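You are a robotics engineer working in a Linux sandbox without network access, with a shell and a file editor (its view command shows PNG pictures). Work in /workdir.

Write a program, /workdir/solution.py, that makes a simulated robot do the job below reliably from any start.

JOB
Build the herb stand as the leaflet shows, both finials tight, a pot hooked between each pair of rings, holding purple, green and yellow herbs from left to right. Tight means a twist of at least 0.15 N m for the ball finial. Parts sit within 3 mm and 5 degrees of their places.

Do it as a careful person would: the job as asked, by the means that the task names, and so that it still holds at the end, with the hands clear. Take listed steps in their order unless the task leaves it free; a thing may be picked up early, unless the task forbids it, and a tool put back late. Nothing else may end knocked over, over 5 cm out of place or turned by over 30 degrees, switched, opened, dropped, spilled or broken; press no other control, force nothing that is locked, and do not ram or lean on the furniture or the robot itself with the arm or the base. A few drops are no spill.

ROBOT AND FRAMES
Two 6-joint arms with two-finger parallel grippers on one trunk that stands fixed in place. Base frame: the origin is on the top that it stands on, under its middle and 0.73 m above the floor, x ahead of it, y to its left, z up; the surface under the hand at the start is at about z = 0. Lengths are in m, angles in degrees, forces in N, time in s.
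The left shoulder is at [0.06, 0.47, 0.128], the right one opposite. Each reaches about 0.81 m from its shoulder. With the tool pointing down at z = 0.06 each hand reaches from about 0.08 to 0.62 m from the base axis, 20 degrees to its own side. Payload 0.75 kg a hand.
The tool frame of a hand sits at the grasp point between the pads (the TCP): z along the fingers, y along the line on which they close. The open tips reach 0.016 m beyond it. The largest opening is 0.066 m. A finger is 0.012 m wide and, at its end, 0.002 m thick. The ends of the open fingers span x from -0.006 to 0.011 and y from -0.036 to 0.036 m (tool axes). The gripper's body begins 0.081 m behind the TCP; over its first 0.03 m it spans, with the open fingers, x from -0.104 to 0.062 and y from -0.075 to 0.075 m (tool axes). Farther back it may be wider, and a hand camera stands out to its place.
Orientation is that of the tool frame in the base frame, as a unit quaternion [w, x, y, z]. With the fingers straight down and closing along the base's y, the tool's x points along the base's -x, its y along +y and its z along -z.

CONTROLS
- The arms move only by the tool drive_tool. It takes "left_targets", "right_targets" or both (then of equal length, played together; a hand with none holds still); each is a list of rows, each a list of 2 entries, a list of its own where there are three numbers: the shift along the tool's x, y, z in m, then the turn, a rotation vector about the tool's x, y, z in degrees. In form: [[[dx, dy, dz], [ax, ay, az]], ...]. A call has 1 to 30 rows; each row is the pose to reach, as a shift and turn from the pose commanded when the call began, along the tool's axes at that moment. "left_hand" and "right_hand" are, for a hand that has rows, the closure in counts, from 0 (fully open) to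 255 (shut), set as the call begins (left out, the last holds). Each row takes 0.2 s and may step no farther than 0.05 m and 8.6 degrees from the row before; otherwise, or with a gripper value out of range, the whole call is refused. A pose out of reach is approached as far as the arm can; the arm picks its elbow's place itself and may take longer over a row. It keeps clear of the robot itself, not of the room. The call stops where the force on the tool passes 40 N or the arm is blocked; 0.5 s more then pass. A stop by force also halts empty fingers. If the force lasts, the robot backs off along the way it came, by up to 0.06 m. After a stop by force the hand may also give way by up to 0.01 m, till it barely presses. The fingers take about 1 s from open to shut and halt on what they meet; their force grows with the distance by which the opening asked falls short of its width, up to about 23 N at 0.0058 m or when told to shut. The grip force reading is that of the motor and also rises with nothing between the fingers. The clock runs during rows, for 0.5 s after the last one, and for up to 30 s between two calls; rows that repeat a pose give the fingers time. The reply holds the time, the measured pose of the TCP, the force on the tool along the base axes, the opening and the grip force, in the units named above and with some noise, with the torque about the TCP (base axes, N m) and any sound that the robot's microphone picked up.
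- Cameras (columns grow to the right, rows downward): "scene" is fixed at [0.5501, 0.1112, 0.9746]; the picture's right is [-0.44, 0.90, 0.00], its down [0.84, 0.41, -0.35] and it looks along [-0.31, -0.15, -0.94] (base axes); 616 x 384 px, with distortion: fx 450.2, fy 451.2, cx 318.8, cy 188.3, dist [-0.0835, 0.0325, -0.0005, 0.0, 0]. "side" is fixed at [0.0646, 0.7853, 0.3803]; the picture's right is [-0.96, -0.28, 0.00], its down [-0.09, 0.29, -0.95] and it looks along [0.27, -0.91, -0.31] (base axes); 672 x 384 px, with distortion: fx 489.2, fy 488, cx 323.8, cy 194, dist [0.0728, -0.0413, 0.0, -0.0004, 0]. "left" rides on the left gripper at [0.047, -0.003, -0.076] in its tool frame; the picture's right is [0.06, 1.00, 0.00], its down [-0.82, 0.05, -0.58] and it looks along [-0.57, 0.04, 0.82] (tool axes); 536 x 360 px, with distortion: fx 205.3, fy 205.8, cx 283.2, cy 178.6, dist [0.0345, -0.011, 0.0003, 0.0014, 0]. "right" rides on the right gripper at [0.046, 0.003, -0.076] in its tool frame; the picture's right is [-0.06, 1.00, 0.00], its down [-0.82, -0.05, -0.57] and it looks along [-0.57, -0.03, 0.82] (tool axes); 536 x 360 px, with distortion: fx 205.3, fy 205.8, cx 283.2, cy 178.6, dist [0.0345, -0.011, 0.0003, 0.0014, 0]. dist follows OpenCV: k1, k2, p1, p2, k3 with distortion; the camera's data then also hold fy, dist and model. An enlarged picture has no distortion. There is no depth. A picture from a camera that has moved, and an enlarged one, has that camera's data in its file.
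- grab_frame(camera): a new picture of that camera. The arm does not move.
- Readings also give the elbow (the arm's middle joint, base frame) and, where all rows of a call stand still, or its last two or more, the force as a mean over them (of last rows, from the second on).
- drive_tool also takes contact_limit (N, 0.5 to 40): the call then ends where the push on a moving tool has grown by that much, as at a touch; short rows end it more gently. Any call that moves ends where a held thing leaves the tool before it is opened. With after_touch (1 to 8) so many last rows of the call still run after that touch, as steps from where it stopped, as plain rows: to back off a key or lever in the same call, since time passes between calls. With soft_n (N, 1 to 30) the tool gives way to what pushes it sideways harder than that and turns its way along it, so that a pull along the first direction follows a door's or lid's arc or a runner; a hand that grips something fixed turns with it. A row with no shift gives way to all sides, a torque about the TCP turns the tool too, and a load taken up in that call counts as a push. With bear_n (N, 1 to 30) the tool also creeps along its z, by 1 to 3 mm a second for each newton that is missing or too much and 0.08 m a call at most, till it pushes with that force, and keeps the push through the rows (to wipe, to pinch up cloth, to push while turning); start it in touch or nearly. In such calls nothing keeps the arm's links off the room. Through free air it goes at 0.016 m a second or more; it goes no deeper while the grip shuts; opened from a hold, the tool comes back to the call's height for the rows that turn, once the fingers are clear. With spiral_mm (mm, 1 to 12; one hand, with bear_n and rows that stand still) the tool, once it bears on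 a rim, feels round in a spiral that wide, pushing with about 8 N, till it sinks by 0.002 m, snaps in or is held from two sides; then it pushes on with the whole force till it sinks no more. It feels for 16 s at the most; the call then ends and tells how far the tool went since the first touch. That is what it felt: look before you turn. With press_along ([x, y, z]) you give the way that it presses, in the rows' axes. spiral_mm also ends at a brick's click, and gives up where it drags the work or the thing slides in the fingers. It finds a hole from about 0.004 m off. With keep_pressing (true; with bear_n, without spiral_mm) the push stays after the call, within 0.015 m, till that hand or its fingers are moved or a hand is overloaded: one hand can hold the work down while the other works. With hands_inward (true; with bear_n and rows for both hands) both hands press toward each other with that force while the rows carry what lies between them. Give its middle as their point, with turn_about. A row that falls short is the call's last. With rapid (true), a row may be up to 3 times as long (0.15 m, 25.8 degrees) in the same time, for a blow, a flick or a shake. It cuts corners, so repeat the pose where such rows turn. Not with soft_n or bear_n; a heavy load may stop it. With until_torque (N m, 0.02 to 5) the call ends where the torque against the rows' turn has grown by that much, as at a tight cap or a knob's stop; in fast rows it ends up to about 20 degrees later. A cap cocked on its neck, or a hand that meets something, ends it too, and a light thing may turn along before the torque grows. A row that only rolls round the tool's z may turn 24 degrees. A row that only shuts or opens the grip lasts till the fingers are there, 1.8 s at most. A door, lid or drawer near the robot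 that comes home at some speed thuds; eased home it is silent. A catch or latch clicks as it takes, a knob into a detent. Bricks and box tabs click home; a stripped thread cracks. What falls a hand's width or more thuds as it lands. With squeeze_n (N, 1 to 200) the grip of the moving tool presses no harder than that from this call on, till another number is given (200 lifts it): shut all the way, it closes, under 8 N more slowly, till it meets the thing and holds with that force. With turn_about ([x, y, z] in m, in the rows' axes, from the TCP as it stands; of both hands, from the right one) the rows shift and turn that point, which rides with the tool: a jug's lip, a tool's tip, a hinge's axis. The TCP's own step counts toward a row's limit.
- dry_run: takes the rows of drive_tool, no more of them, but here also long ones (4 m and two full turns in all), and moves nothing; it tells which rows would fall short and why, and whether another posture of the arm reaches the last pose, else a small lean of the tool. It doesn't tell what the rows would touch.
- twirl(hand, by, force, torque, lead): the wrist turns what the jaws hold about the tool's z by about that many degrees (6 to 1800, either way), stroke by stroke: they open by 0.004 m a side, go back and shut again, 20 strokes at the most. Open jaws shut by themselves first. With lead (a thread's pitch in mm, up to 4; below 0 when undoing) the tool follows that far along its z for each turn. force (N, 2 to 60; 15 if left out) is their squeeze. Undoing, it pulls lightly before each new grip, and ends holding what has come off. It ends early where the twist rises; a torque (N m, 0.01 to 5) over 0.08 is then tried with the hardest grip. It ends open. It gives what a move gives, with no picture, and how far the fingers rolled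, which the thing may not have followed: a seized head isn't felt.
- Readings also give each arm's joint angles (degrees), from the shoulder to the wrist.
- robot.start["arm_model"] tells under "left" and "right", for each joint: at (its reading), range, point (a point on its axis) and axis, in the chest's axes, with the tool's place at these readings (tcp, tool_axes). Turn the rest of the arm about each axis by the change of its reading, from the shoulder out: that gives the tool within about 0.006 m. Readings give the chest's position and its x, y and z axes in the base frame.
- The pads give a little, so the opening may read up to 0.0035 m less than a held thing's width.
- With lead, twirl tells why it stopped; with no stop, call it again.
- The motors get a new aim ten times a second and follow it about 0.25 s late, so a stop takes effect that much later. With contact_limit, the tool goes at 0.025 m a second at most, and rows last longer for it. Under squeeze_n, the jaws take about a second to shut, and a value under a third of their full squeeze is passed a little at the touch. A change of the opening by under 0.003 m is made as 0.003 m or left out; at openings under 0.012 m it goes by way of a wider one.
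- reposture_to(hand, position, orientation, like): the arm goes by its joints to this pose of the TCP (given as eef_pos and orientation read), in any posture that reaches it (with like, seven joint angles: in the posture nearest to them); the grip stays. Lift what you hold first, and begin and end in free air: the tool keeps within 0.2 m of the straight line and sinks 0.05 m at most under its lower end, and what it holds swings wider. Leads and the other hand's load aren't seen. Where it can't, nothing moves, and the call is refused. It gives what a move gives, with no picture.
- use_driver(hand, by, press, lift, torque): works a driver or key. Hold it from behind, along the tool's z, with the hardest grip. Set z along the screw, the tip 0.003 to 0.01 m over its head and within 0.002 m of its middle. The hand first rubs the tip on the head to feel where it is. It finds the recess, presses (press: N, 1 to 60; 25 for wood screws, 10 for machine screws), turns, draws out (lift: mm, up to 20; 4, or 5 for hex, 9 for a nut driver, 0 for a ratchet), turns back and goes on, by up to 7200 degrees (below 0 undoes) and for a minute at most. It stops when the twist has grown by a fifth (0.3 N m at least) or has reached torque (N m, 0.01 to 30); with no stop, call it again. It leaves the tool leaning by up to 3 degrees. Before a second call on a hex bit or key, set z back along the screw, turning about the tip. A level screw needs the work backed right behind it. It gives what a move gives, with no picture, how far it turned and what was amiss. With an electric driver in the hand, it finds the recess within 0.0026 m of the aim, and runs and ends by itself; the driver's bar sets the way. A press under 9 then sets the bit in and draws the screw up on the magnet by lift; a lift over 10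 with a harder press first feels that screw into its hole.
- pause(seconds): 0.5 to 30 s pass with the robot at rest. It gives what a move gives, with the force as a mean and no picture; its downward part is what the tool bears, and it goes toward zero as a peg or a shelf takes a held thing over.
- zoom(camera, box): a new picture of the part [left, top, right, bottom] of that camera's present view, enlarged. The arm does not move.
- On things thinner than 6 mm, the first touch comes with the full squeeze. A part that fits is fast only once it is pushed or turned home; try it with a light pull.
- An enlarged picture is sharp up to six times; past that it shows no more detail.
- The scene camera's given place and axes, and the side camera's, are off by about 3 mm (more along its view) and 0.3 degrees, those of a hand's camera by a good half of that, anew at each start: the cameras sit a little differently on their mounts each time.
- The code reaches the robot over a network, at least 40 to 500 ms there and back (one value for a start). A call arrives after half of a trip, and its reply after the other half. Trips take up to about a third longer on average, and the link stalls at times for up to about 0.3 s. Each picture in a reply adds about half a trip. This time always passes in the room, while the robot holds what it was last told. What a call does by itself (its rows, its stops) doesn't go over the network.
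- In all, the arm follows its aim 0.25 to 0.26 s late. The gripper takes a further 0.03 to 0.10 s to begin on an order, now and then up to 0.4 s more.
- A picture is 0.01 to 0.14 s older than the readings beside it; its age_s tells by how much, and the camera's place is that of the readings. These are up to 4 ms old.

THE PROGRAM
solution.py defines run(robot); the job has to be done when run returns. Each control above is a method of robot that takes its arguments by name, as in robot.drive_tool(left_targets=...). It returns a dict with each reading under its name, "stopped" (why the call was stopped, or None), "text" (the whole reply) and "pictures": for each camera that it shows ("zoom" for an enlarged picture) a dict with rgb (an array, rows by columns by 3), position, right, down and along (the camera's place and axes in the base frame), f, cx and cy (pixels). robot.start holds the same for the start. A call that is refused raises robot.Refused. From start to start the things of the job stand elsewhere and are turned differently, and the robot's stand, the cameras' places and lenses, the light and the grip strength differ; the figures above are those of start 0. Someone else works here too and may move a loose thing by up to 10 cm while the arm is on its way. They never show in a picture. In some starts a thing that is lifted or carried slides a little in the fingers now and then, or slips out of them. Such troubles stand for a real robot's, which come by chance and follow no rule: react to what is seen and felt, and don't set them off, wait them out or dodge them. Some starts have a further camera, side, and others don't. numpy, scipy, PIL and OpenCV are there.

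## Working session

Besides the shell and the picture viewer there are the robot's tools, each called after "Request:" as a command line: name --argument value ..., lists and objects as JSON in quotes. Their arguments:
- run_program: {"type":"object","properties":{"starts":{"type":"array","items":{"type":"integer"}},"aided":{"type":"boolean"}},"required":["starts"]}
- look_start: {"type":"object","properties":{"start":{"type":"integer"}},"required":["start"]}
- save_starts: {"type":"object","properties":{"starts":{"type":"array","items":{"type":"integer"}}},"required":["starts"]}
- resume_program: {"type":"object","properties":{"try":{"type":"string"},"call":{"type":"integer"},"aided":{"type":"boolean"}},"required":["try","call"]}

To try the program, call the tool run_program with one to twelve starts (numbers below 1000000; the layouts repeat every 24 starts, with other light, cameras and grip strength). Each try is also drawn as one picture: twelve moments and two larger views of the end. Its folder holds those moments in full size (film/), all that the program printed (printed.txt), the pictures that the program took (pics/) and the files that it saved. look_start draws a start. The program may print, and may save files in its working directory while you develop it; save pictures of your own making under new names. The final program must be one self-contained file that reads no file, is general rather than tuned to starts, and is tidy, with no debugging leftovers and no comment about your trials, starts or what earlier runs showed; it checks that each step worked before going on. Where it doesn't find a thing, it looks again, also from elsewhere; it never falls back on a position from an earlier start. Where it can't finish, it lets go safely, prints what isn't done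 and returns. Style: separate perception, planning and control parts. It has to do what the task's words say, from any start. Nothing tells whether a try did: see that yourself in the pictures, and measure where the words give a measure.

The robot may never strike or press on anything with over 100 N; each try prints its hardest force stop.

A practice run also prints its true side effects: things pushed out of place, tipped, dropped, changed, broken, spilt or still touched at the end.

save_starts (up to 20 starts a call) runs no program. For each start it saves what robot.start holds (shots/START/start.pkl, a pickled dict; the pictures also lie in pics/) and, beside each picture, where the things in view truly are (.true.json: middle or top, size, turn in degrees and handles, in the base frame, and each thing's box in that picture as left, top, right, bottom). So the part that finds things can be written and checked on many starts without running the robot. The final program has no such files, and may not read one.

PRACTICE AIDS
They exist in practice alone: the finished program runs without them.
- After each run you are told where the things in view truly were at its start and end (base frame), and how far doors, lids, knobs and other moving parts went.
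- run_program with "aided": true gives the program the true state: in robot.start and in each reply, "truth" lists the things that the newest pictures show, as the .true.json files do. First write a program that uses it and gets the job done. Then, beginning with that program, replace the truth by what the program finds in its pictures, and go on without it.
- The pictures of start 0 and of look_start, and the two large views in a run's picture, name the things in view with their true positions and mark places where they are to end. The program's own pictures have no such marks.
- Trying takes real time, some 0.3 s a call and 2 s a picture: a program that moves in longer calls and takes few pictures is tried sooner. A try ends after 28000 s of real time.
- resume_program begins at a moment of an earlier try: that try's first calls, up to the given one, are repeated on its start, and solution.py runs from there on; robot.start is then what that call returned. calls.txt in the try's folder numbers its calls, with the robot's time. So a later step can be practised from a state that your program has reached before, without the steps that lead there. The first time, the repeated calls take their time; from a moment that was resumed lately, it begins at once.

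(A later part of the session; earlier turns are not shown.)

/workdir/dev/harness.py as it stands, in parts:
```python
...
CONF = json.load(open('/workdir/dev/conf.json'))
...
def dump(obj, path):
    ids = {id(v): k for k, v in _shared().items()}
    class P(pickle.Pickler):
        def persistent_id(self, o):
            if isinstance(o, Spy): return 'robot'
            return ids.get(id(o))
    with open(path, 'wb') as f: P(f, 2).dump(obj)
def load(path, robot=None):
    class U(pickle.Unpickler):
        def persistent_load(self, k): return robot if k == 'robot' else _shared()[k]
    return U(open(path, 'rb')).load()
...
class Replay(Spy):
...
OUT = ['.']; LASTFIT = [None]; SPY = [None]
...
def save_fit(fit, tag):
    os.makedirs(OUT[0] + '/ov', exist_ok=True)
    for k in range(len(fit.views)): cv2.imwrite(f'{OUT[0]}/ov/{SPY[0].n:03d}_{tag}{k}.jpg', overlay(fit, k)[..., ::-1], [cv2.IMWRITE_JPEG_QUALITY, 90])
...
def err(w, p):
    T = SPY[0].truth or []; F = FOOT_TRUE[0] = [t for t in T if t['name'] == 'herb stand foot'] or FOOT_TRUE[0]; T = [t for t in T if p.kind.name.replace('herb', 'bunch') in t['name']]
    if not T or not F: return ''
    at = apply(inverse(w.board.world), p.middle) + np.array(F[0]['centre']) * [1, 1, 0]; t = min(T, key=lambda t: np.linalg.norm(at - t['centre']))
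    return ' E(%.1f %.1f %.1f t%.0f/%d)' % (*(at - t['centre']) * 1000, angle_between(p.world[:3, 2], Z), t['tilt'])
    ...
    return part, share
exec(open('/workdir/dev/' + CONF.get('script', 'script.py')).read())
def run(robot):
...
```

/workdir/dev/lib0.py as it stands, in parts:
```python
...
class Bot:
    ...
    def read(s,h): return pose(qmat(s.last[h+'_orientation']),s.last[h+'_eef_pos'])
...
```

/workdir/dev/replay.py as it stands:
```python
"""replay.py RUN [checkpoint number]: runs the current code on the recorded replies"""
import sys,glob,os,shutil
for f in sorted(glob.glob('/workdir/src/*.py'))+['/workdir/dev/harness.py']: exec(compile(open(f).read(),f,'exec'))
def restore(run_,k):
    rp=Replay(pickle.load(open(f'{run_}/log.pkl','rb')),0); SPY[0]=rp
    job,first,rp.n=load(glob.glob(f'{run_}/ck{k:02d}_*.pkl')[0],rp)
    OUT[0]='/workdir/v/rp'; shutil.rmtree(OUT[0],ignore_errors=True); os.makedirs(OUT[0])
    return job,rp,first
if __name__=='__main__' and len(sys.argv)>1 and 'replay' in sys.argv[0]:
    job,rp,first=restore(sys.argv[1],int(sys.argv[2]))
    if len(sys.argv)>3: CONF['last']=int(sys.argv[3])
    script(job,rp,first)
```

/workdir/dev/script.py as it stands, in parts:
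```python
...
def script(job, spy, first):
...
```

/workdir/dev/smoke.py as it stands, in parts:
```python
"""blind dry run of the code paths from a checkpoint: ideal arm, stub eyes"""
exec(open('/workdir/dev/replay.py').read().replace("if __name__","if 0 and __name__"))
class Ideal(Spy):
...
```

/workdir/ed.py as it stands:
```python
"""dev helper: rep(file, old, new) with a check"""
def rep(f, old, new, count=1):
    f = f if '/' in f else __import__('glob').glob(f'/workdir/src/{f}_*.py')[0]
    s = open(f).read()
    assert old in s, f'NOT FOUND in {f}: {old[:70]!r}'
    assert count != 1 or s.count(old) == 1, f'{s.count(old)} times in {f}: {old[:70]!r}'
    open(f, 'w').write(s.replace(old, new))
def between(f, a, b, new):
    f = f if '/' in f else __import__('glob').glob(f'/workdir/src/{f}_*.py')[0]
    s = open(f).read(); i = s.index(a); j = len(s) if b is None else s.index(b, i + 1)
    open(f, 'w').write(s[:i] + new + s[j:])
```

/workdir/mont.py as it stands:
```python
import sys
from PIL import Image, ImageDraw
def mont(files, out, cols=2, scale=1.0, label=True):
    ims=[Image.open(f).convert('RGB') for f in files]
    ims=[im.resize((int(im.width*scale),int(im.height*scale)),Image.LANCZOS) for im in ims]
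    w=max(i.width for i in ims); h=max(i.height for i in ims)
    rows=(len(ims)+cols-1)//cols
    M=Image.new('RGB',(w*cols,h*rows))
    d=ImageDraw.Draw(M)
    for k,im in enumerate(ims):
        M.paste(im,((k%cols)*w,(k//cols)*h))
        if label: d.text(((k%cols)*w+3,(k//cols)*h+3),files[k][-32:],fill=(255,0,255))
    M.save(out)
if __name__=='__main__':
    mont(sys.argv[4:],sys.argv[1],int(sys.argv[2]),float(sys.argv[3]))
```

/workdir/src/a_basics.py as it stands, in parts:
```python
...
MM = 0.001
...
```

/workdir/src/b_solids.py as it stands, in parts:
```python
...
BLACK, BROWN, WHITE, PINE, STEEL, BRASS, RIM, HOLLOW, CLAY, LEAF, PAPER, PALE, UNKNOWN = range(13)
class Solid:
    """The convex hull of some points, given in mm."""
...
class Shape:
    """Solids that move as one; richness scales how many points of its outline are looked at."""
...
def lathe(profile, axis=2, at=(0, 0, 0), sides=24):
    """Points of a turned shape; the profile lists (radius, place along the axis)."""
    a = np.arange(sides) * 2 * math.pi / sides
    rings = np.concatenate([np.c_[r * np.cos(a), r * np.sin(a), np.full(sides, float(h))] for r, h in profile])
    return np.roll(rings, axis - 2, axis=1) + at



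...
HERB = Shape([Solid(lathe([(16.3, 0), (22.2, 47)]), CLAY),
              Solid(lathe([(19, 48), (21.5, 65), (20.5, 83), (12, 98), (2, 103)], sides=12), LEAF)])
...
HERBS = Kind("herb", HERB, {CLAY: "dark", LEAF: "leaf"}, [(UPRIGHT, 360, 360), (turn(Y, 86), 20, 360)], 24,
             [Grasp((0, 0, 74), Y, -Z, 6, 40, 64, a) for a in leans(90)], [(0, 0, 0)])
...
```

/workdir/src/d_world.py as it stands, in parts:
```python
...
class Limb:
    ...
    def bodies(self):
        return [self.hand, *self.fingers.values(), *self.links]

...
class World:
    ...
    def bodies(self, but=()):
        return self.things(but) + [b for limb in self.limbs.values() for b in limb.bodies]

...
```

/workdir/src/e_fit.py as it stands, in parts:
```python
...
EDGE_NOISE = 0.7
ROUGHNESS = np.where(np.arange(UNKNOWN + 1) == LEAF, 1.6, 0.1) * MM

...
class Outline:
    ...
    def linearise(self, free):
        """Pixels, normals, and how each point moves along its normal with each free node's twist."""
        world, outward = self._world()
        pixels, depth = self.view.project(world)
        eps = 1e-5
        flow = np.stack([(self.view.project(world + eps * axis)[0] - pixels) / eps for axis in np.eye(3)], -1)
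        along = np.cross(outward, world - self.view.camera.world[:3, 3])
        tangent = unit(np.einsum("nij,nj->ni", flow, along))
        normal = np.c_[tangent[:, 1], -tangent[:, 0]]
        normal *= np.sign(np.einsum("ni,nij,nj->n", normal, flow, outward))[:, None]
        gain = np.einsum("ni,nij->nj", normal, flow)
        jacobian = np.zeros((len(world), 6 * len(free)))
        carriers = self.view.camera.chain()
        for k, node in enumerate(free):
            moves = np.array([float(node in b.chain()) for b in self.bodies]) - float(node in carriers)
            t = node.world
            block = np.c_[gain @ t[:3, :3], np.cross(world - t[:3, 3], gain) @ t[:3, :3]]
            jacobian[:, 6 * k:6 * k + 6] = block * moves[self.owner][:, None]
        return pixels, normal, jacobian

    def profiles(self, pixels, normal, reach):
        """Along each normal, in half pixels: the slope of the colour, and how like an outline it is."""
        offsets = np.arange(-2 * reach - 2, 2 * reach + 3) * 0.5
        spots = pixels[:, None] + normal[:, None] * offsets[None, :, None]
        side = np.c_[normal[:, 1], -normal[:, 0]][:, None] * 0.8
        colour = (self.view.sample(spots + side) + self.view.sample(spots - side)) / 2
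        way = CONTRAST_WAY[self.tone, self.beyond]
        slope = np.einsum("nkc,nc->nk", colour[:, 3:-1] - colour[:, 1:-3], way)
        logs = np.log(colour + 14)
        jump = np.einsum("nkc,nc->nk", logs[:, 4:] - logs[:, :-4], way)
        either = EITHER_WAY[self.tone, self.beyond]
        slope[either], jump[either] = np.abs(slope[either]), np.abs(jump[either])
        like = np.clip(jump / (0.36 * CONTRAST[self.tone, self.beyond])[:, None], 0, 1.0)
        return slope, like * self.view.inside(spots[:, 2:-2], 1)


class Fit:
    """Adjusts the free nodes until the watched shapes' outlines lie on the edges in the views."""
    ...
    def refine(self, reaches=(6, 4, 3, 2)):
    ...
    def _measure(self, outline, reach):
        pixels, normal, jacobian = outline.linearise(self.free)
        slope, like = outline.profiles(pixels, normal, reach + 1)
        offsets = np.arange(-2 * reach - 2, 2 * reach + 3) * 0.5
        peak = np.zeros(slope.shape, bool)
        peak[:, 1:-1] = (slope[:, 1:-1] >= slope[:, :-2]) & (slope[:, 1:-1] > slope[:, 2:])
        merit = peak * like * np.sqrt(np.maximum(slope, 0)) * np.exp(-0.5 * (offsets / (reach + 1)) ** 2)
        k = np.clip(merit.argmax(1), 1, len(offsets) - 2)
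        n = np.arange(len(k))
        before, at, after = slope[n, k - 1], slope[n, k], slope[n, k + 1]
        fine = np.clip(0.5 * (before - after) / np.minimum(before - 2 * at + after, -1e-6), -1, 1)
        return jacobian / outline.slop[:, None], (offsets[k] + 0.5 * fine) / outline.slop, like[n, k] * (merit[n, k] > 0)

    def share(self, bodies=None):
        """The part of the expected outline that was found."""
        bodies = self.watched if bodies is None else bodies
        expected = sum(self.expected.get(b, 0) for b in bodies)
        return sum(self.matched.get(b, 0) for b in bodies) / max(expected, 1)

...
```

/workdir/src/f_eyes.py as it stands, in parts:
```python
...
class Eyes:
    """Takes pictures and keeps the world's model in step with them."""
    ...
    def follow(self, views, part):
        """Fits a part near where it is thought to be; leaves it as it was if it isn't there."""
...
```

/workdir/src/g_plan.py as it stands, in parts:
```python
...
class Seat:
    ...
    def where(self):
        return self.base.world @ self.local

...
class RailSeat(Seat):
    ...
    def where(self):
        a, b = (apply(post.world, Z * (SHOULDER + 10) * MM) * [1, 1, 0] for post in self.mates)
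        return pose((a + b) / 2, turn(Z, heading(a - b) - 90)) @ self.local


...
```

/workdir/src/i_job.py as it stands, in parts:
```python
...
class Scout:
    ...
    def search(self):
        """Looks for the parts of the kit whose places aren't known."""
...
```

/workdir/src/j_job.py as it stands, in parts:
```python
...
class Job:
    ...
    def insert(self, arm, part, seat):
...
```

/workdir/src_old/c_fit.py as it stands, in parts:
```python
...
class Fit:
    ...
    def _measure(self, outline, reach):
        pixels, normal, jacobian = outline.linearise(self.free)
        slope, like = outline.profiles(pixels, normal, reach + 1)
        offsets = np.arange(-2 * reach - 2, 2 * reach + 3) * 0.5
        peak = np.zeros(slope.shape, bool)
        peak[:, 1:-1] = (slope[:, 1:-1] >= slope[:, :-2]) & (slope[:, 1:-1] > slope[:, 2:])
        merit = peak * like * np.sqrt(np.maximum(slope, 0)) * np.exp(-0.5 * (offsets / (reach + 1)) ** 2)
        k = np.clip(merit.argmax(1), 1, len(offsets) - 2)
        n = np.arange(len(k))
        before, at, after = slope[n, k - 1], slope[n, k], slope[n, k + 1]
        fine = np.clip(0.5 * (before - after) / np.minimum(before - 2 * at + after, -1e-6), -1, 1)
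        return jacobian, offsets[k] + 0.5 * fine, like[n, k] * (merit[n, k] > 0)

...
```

View /workdir/v/m.png

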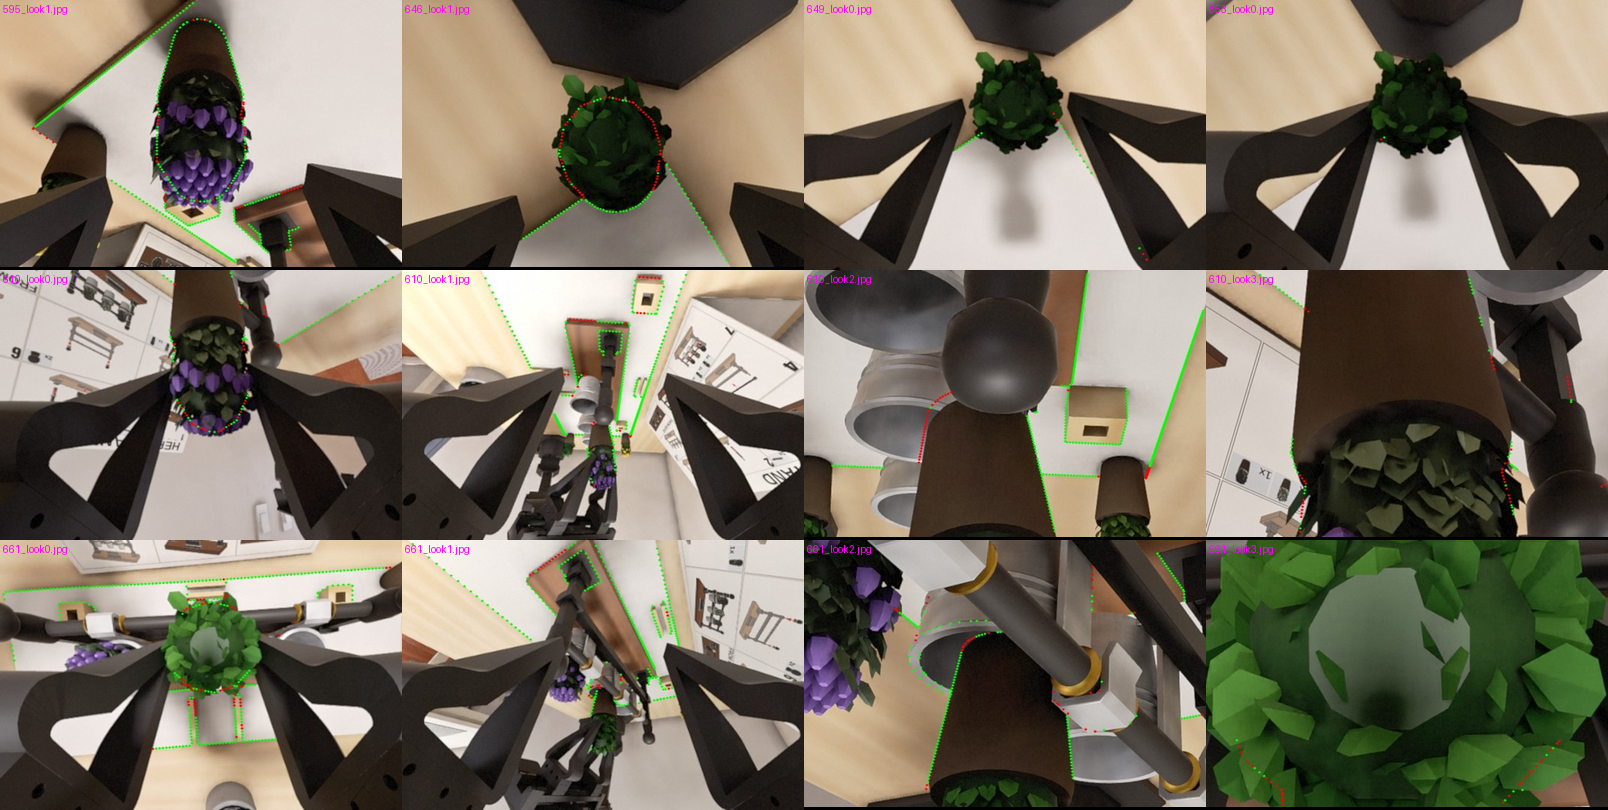

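```bash
cd /workdir; cp -r src src_c4; cat > /tmp/e1.py <<'E'
import sys; sys.path.insert(0,'/workdir')
from ed import *
# scale-aware rough edges
rep('e', "ROUGHNESS = np.where(np.arange(UNKNOWN + 1) == LEAF, 1.6, 0.1) * MM", "ROUGHNESS = np.where(np.arange(UNKNOWN + 1) == LEAF, 1.8, 0.1) * MM")
rep('e', '''        """Pixels, normals, and how each point moves along its normal with each free node's twist."""''',
 '''        """Pixels, normals, and how each point moves along its normal with each free node's twist.

        A normal is one pixel long, or longer where the outline is rough.
        """''')
rep('e', "        return pixels, normal, jacobian\n\n    def profiles", "        return pixels, normal * self.slop[:, None], jacobian / self.slop[:, None]\n\n    def profiles")
rep('e', "Along each normal, in half pixels:", "Along each normal, in halves of its length:")
rep('e', "return jacobian / outline.slop[:, None], (offsets[k] + 0.5 * fine) / outline.slop, like", "return jacobian, offsets[k] + 0.5 * fine, like")
E
python3 /tmp/e1.py; cat > dev/t21.py <<'E'
exec(open('/workdir/dev/replay.py').read().replace("if __name__","if 0 and __name__"))
CONF['script']='script.py'; exec(open('/workdir/dev/script.py').read())
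for ck in map(int,sys.argv[2:]):
    job,rp,first=restore(sys.argv[1],ck); CONF['last']=ck
    try: script(job,rp,first)
    except Exception as e: print('END',repr(e)[:100])
E
python3 dev/t21.py runs/020_start5 11 12 13 2>&1 | grep -a 'look\|END\|step' | sed 's/  */ /g' | cut -c1-170
```

```text
=== step 11 purple herb at call 591 t 0
 [595] look r d3.2/0.46 marks 0.93 | purple herb 0.77/191 d2.2/0.1 E(0.3 1.1 1.5 t1/0)
 [598] look r d1.1/0.07 marks 0.84 | purple herb 0.90/100 d0.4/0.1 E(0.4 1.0 1.8 t1/0)
 [604] look r d0.9/0.22 marks 0.85 | purple herb 0.88/97 d2.4/0.7 E(-0.1 -0.2 4.3 t1/1)
END KeyError(('right', <__main__.Grasp object at 0x7f62d4cde350>))
=== step 12 green herb at call 643 t 0
 [646] look r d1.4/0.42 marks 0.82 | green herb 0.78/161 d2.2/1.6 E(-0.4 0.6 1.4 t1/0)
 [649] look r d0.3/0.12 marks 0.83 | green herb UNSEEN E(-0.4 0.6 1.4 t1/0)
END AssertionError('replay diverged at 653: grab_frame vs drive_tool')
=== step 13 yellow herb at call 678 t 0
 [682] look r d1.9/0.42 marks 0.84 | yellow herb UNSEEN E(-0.1 1.4 -0.5 t0/0)
END Lost('the yellow herb is not where it was')
```

```bash
cd /workdir; python3 dev/t21.py runs/020_start5 13 2>&1 | grep -a 'miss\|look' | cut -c1-150; ls v/rp/ov; rm -f v/m.png; python3 mont.py v/m.png 3 1 v/rp/ov/*miss*.jpg runs/020_start5/ov/682_look1.jpg runs/020_start5/ov/685_look0.jpg runs/020_start5/ov/694_look0.jpg runs/020_start5/ov/700_look2.jpg
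```

```text
   [682] missed yellow herb: 0.48/147
   [682] look r d1.9/0.42 marks 0.84 | yellow herb UNSEEN E(-0.1 1.4 -0.5 t0/0)
682_look0.jpg
682_look1.jpg
682_miss0.jpg
682_miss1.jpg
```

View /workdir/v/m.png

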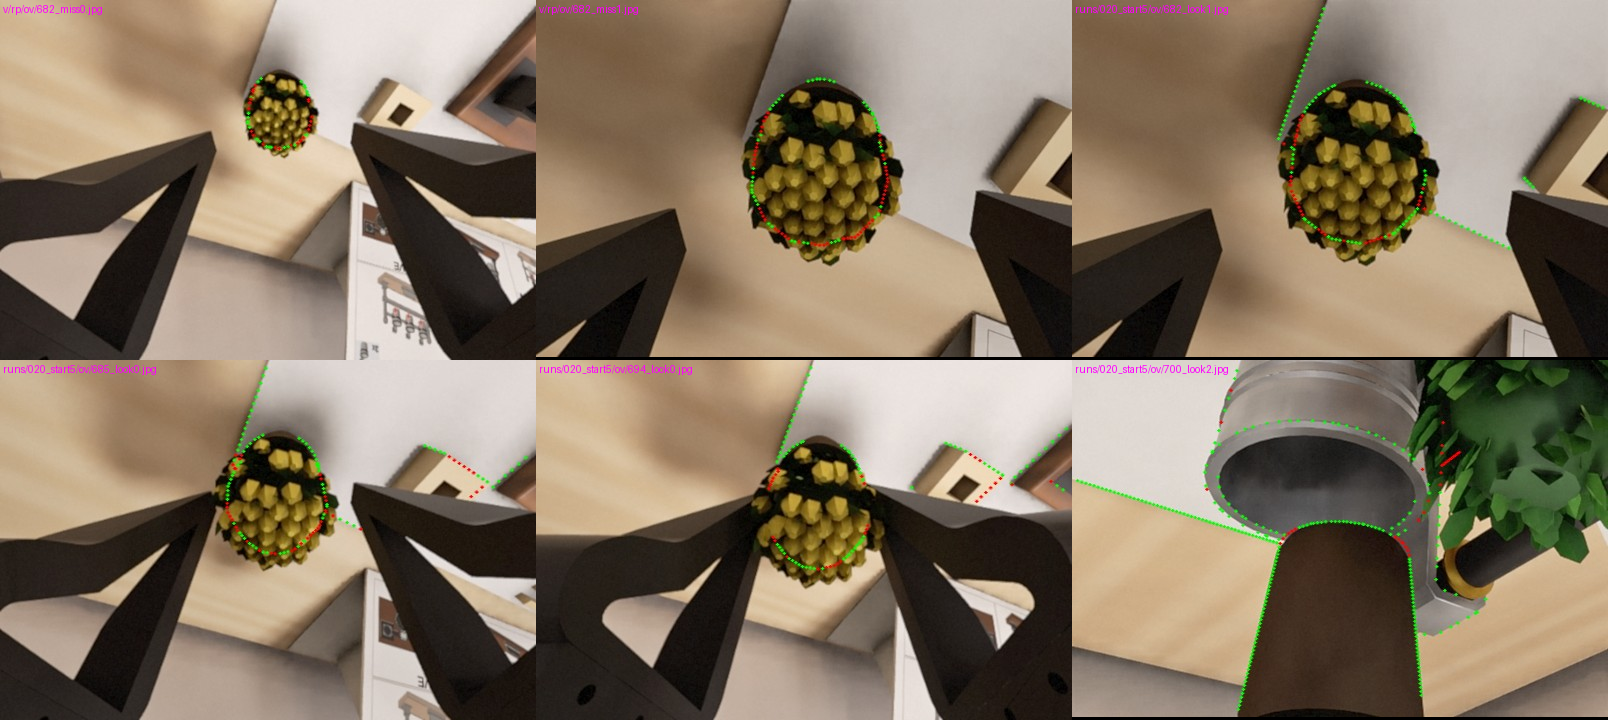

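```bash
cd /workdir; mkdir -p v/hb; cat > dev/t22.py <<'E'
# dump the state before each follow() of a herb, using the old sources
exec(open('/workdir/dev/replay.py').read().replace("if __name__","if 0 and __name__").replace('/workdir/src/','/workdir/src_c4/'))
exec(open('/workdir/dev/script.py').read())
f0=Eyes.follow
def f1(self,views,part):
    if part.kind is HERBS: dump((self.world,views,part,SPY[0].truth),f'/workdir/v/hb/{SPY[0].n}.pkl')
    return f0(self,views,part)
Eyes.follow=f1
job,rp,first=restore('runs/020_start5',11); CONF['last']=13; script(job,rp,first)
E
python3 dev/t22.py > /dev/null 2>&1; ls v/hb | tr '\n' ' '
cat > dev/t23.py <<'E'
exec(open('/workdir/dev/replay.py').read().replace("if __name__","if 0 and __name__"))
SPY[0]=Replay([],0); OUT[0]='/workdir/v/rp'; shutil.rmtree(OUT[0],ignore_errors=True); os.makedirs(OUT[0])
D=[(int(os.path.basename(f)[:-4]),f) for f in sorted(glob.glob('/workdir/v/hb/*.pkl'))]
for prof,rough in eval(sys.argv[1]):
    sh=Shape([HERB.solids[0],Solid(lathe(prof,sides=12),LEAF)]); ROUGHNESS[LEAF]=rough*MM; out=[]; es=[]
    for n,f in D:
        w,views,part,SPY[0].truth=load(f); SPY[0].n=n; mid=part.shape.middle; sh.middle=mid; part.shape=sh
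        fit=Fit(views,w.bodies(),[part],[part]).search().refine((6,4,3)); e=err(w,part); out.append(f'{n}:{fit.share():.2f}{e}'); es.append([fit.share()]+[float(x) for x in e[3:].split()[:3]])
        if len(sys.argv)>2: save_fit(fit,'b')
    es=np.array(es); print(prof,rough,'share min %.2f mean %.2f'%(es[:,0].min(),es[:,0].mean()),'mean',es[:,1:].mean(0),'rms',np.sqrt((es[:,1:]**2).mean(0)))
    if len(sys.argv)>2: print('\n'.join(out))
E
python3 dev/t23.py "[([(19,48),(21.5,65),(20.5,83),(12,98),(2,103)],1.8),([(21,48),(24,62),(24,86),(17,100),(4,105)],1.8),([(21,48),(23.5,62),(23.5,86),(15,100),(3,104)],1.8),([(22,48),(25,62),(25,88),(17,101),(4,106)],1.8),([(21,48),(24,62),(24,86),(17,100),(4,105)],1.3),([(21,48),(24,62),(24,86),(17,100),(4,105)],2.4),([(20,48),(23,62),(24,88),(19,98),(5,104)],1.8)]"
```

```text
595.pkl 598.pkl 604.pkl 610.pkl 622.pkl 626.pkl 633.pkl 642.pkl 646.pkl 649.pkl 653.pkl 654.pkl 661.pkl 669.pkl 677.pkl 682.pkl 685.pkl 694.pkl 700.pkl 707.pkl 716.pkl [(19, 48), (21.5, 65), (20.5, 83), (12, 98), (2, 103)] 1.8 share min 0.38 mean 0.72 mean [0.02 1.17 3.28] rms [0.9  1.56 4.32]
[(21, 48), (24, 62), (24, 86), (17, 100), (4, 105)] 1.8 share min 0.67 mean 0.89 mean [ 0.46  1.28 -0.27] rms [1.14 1.62 1.77]
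[(21, 48), (23.5, 62), (23.5, 86), (15, 100), (3, 104)] 1.8 share min 0.69 mean 0.88 mean [0.3  1.27 0.64] rms [0.94 1.55 1.56]
[(22, 48), (25, 62), (25, 88), (17, 101), (4, 106)] 1.8 share min 0.63 mean 0.83 mean [ 0.79  1.44 -1.43] rms [1.33 1.95 3.21]
[(21, 48), (24, 62), (24, 86), (17, 100), (4, 105)] 1.3 share min 0.66 mean 0.84 mean [ 0.5   1.2  -0.25] rms [0.98 1.54 1.66]
[(21, 48), (24, 62), (24, 86), (17, 100), (4, 105)] 2.4 share min 0.71 mean 0.89 mean [ 0.43  1.24 -0.31] rms [0.96 1.51 1.81]
[(20, 48), (23, 62), (24, 88), (19, 98), (5, 104)] 1.8 share min 0.69 mean 0.87 mean [ 0.29  1.21 -0.42] rms [1.23 1.53 1.95]
```

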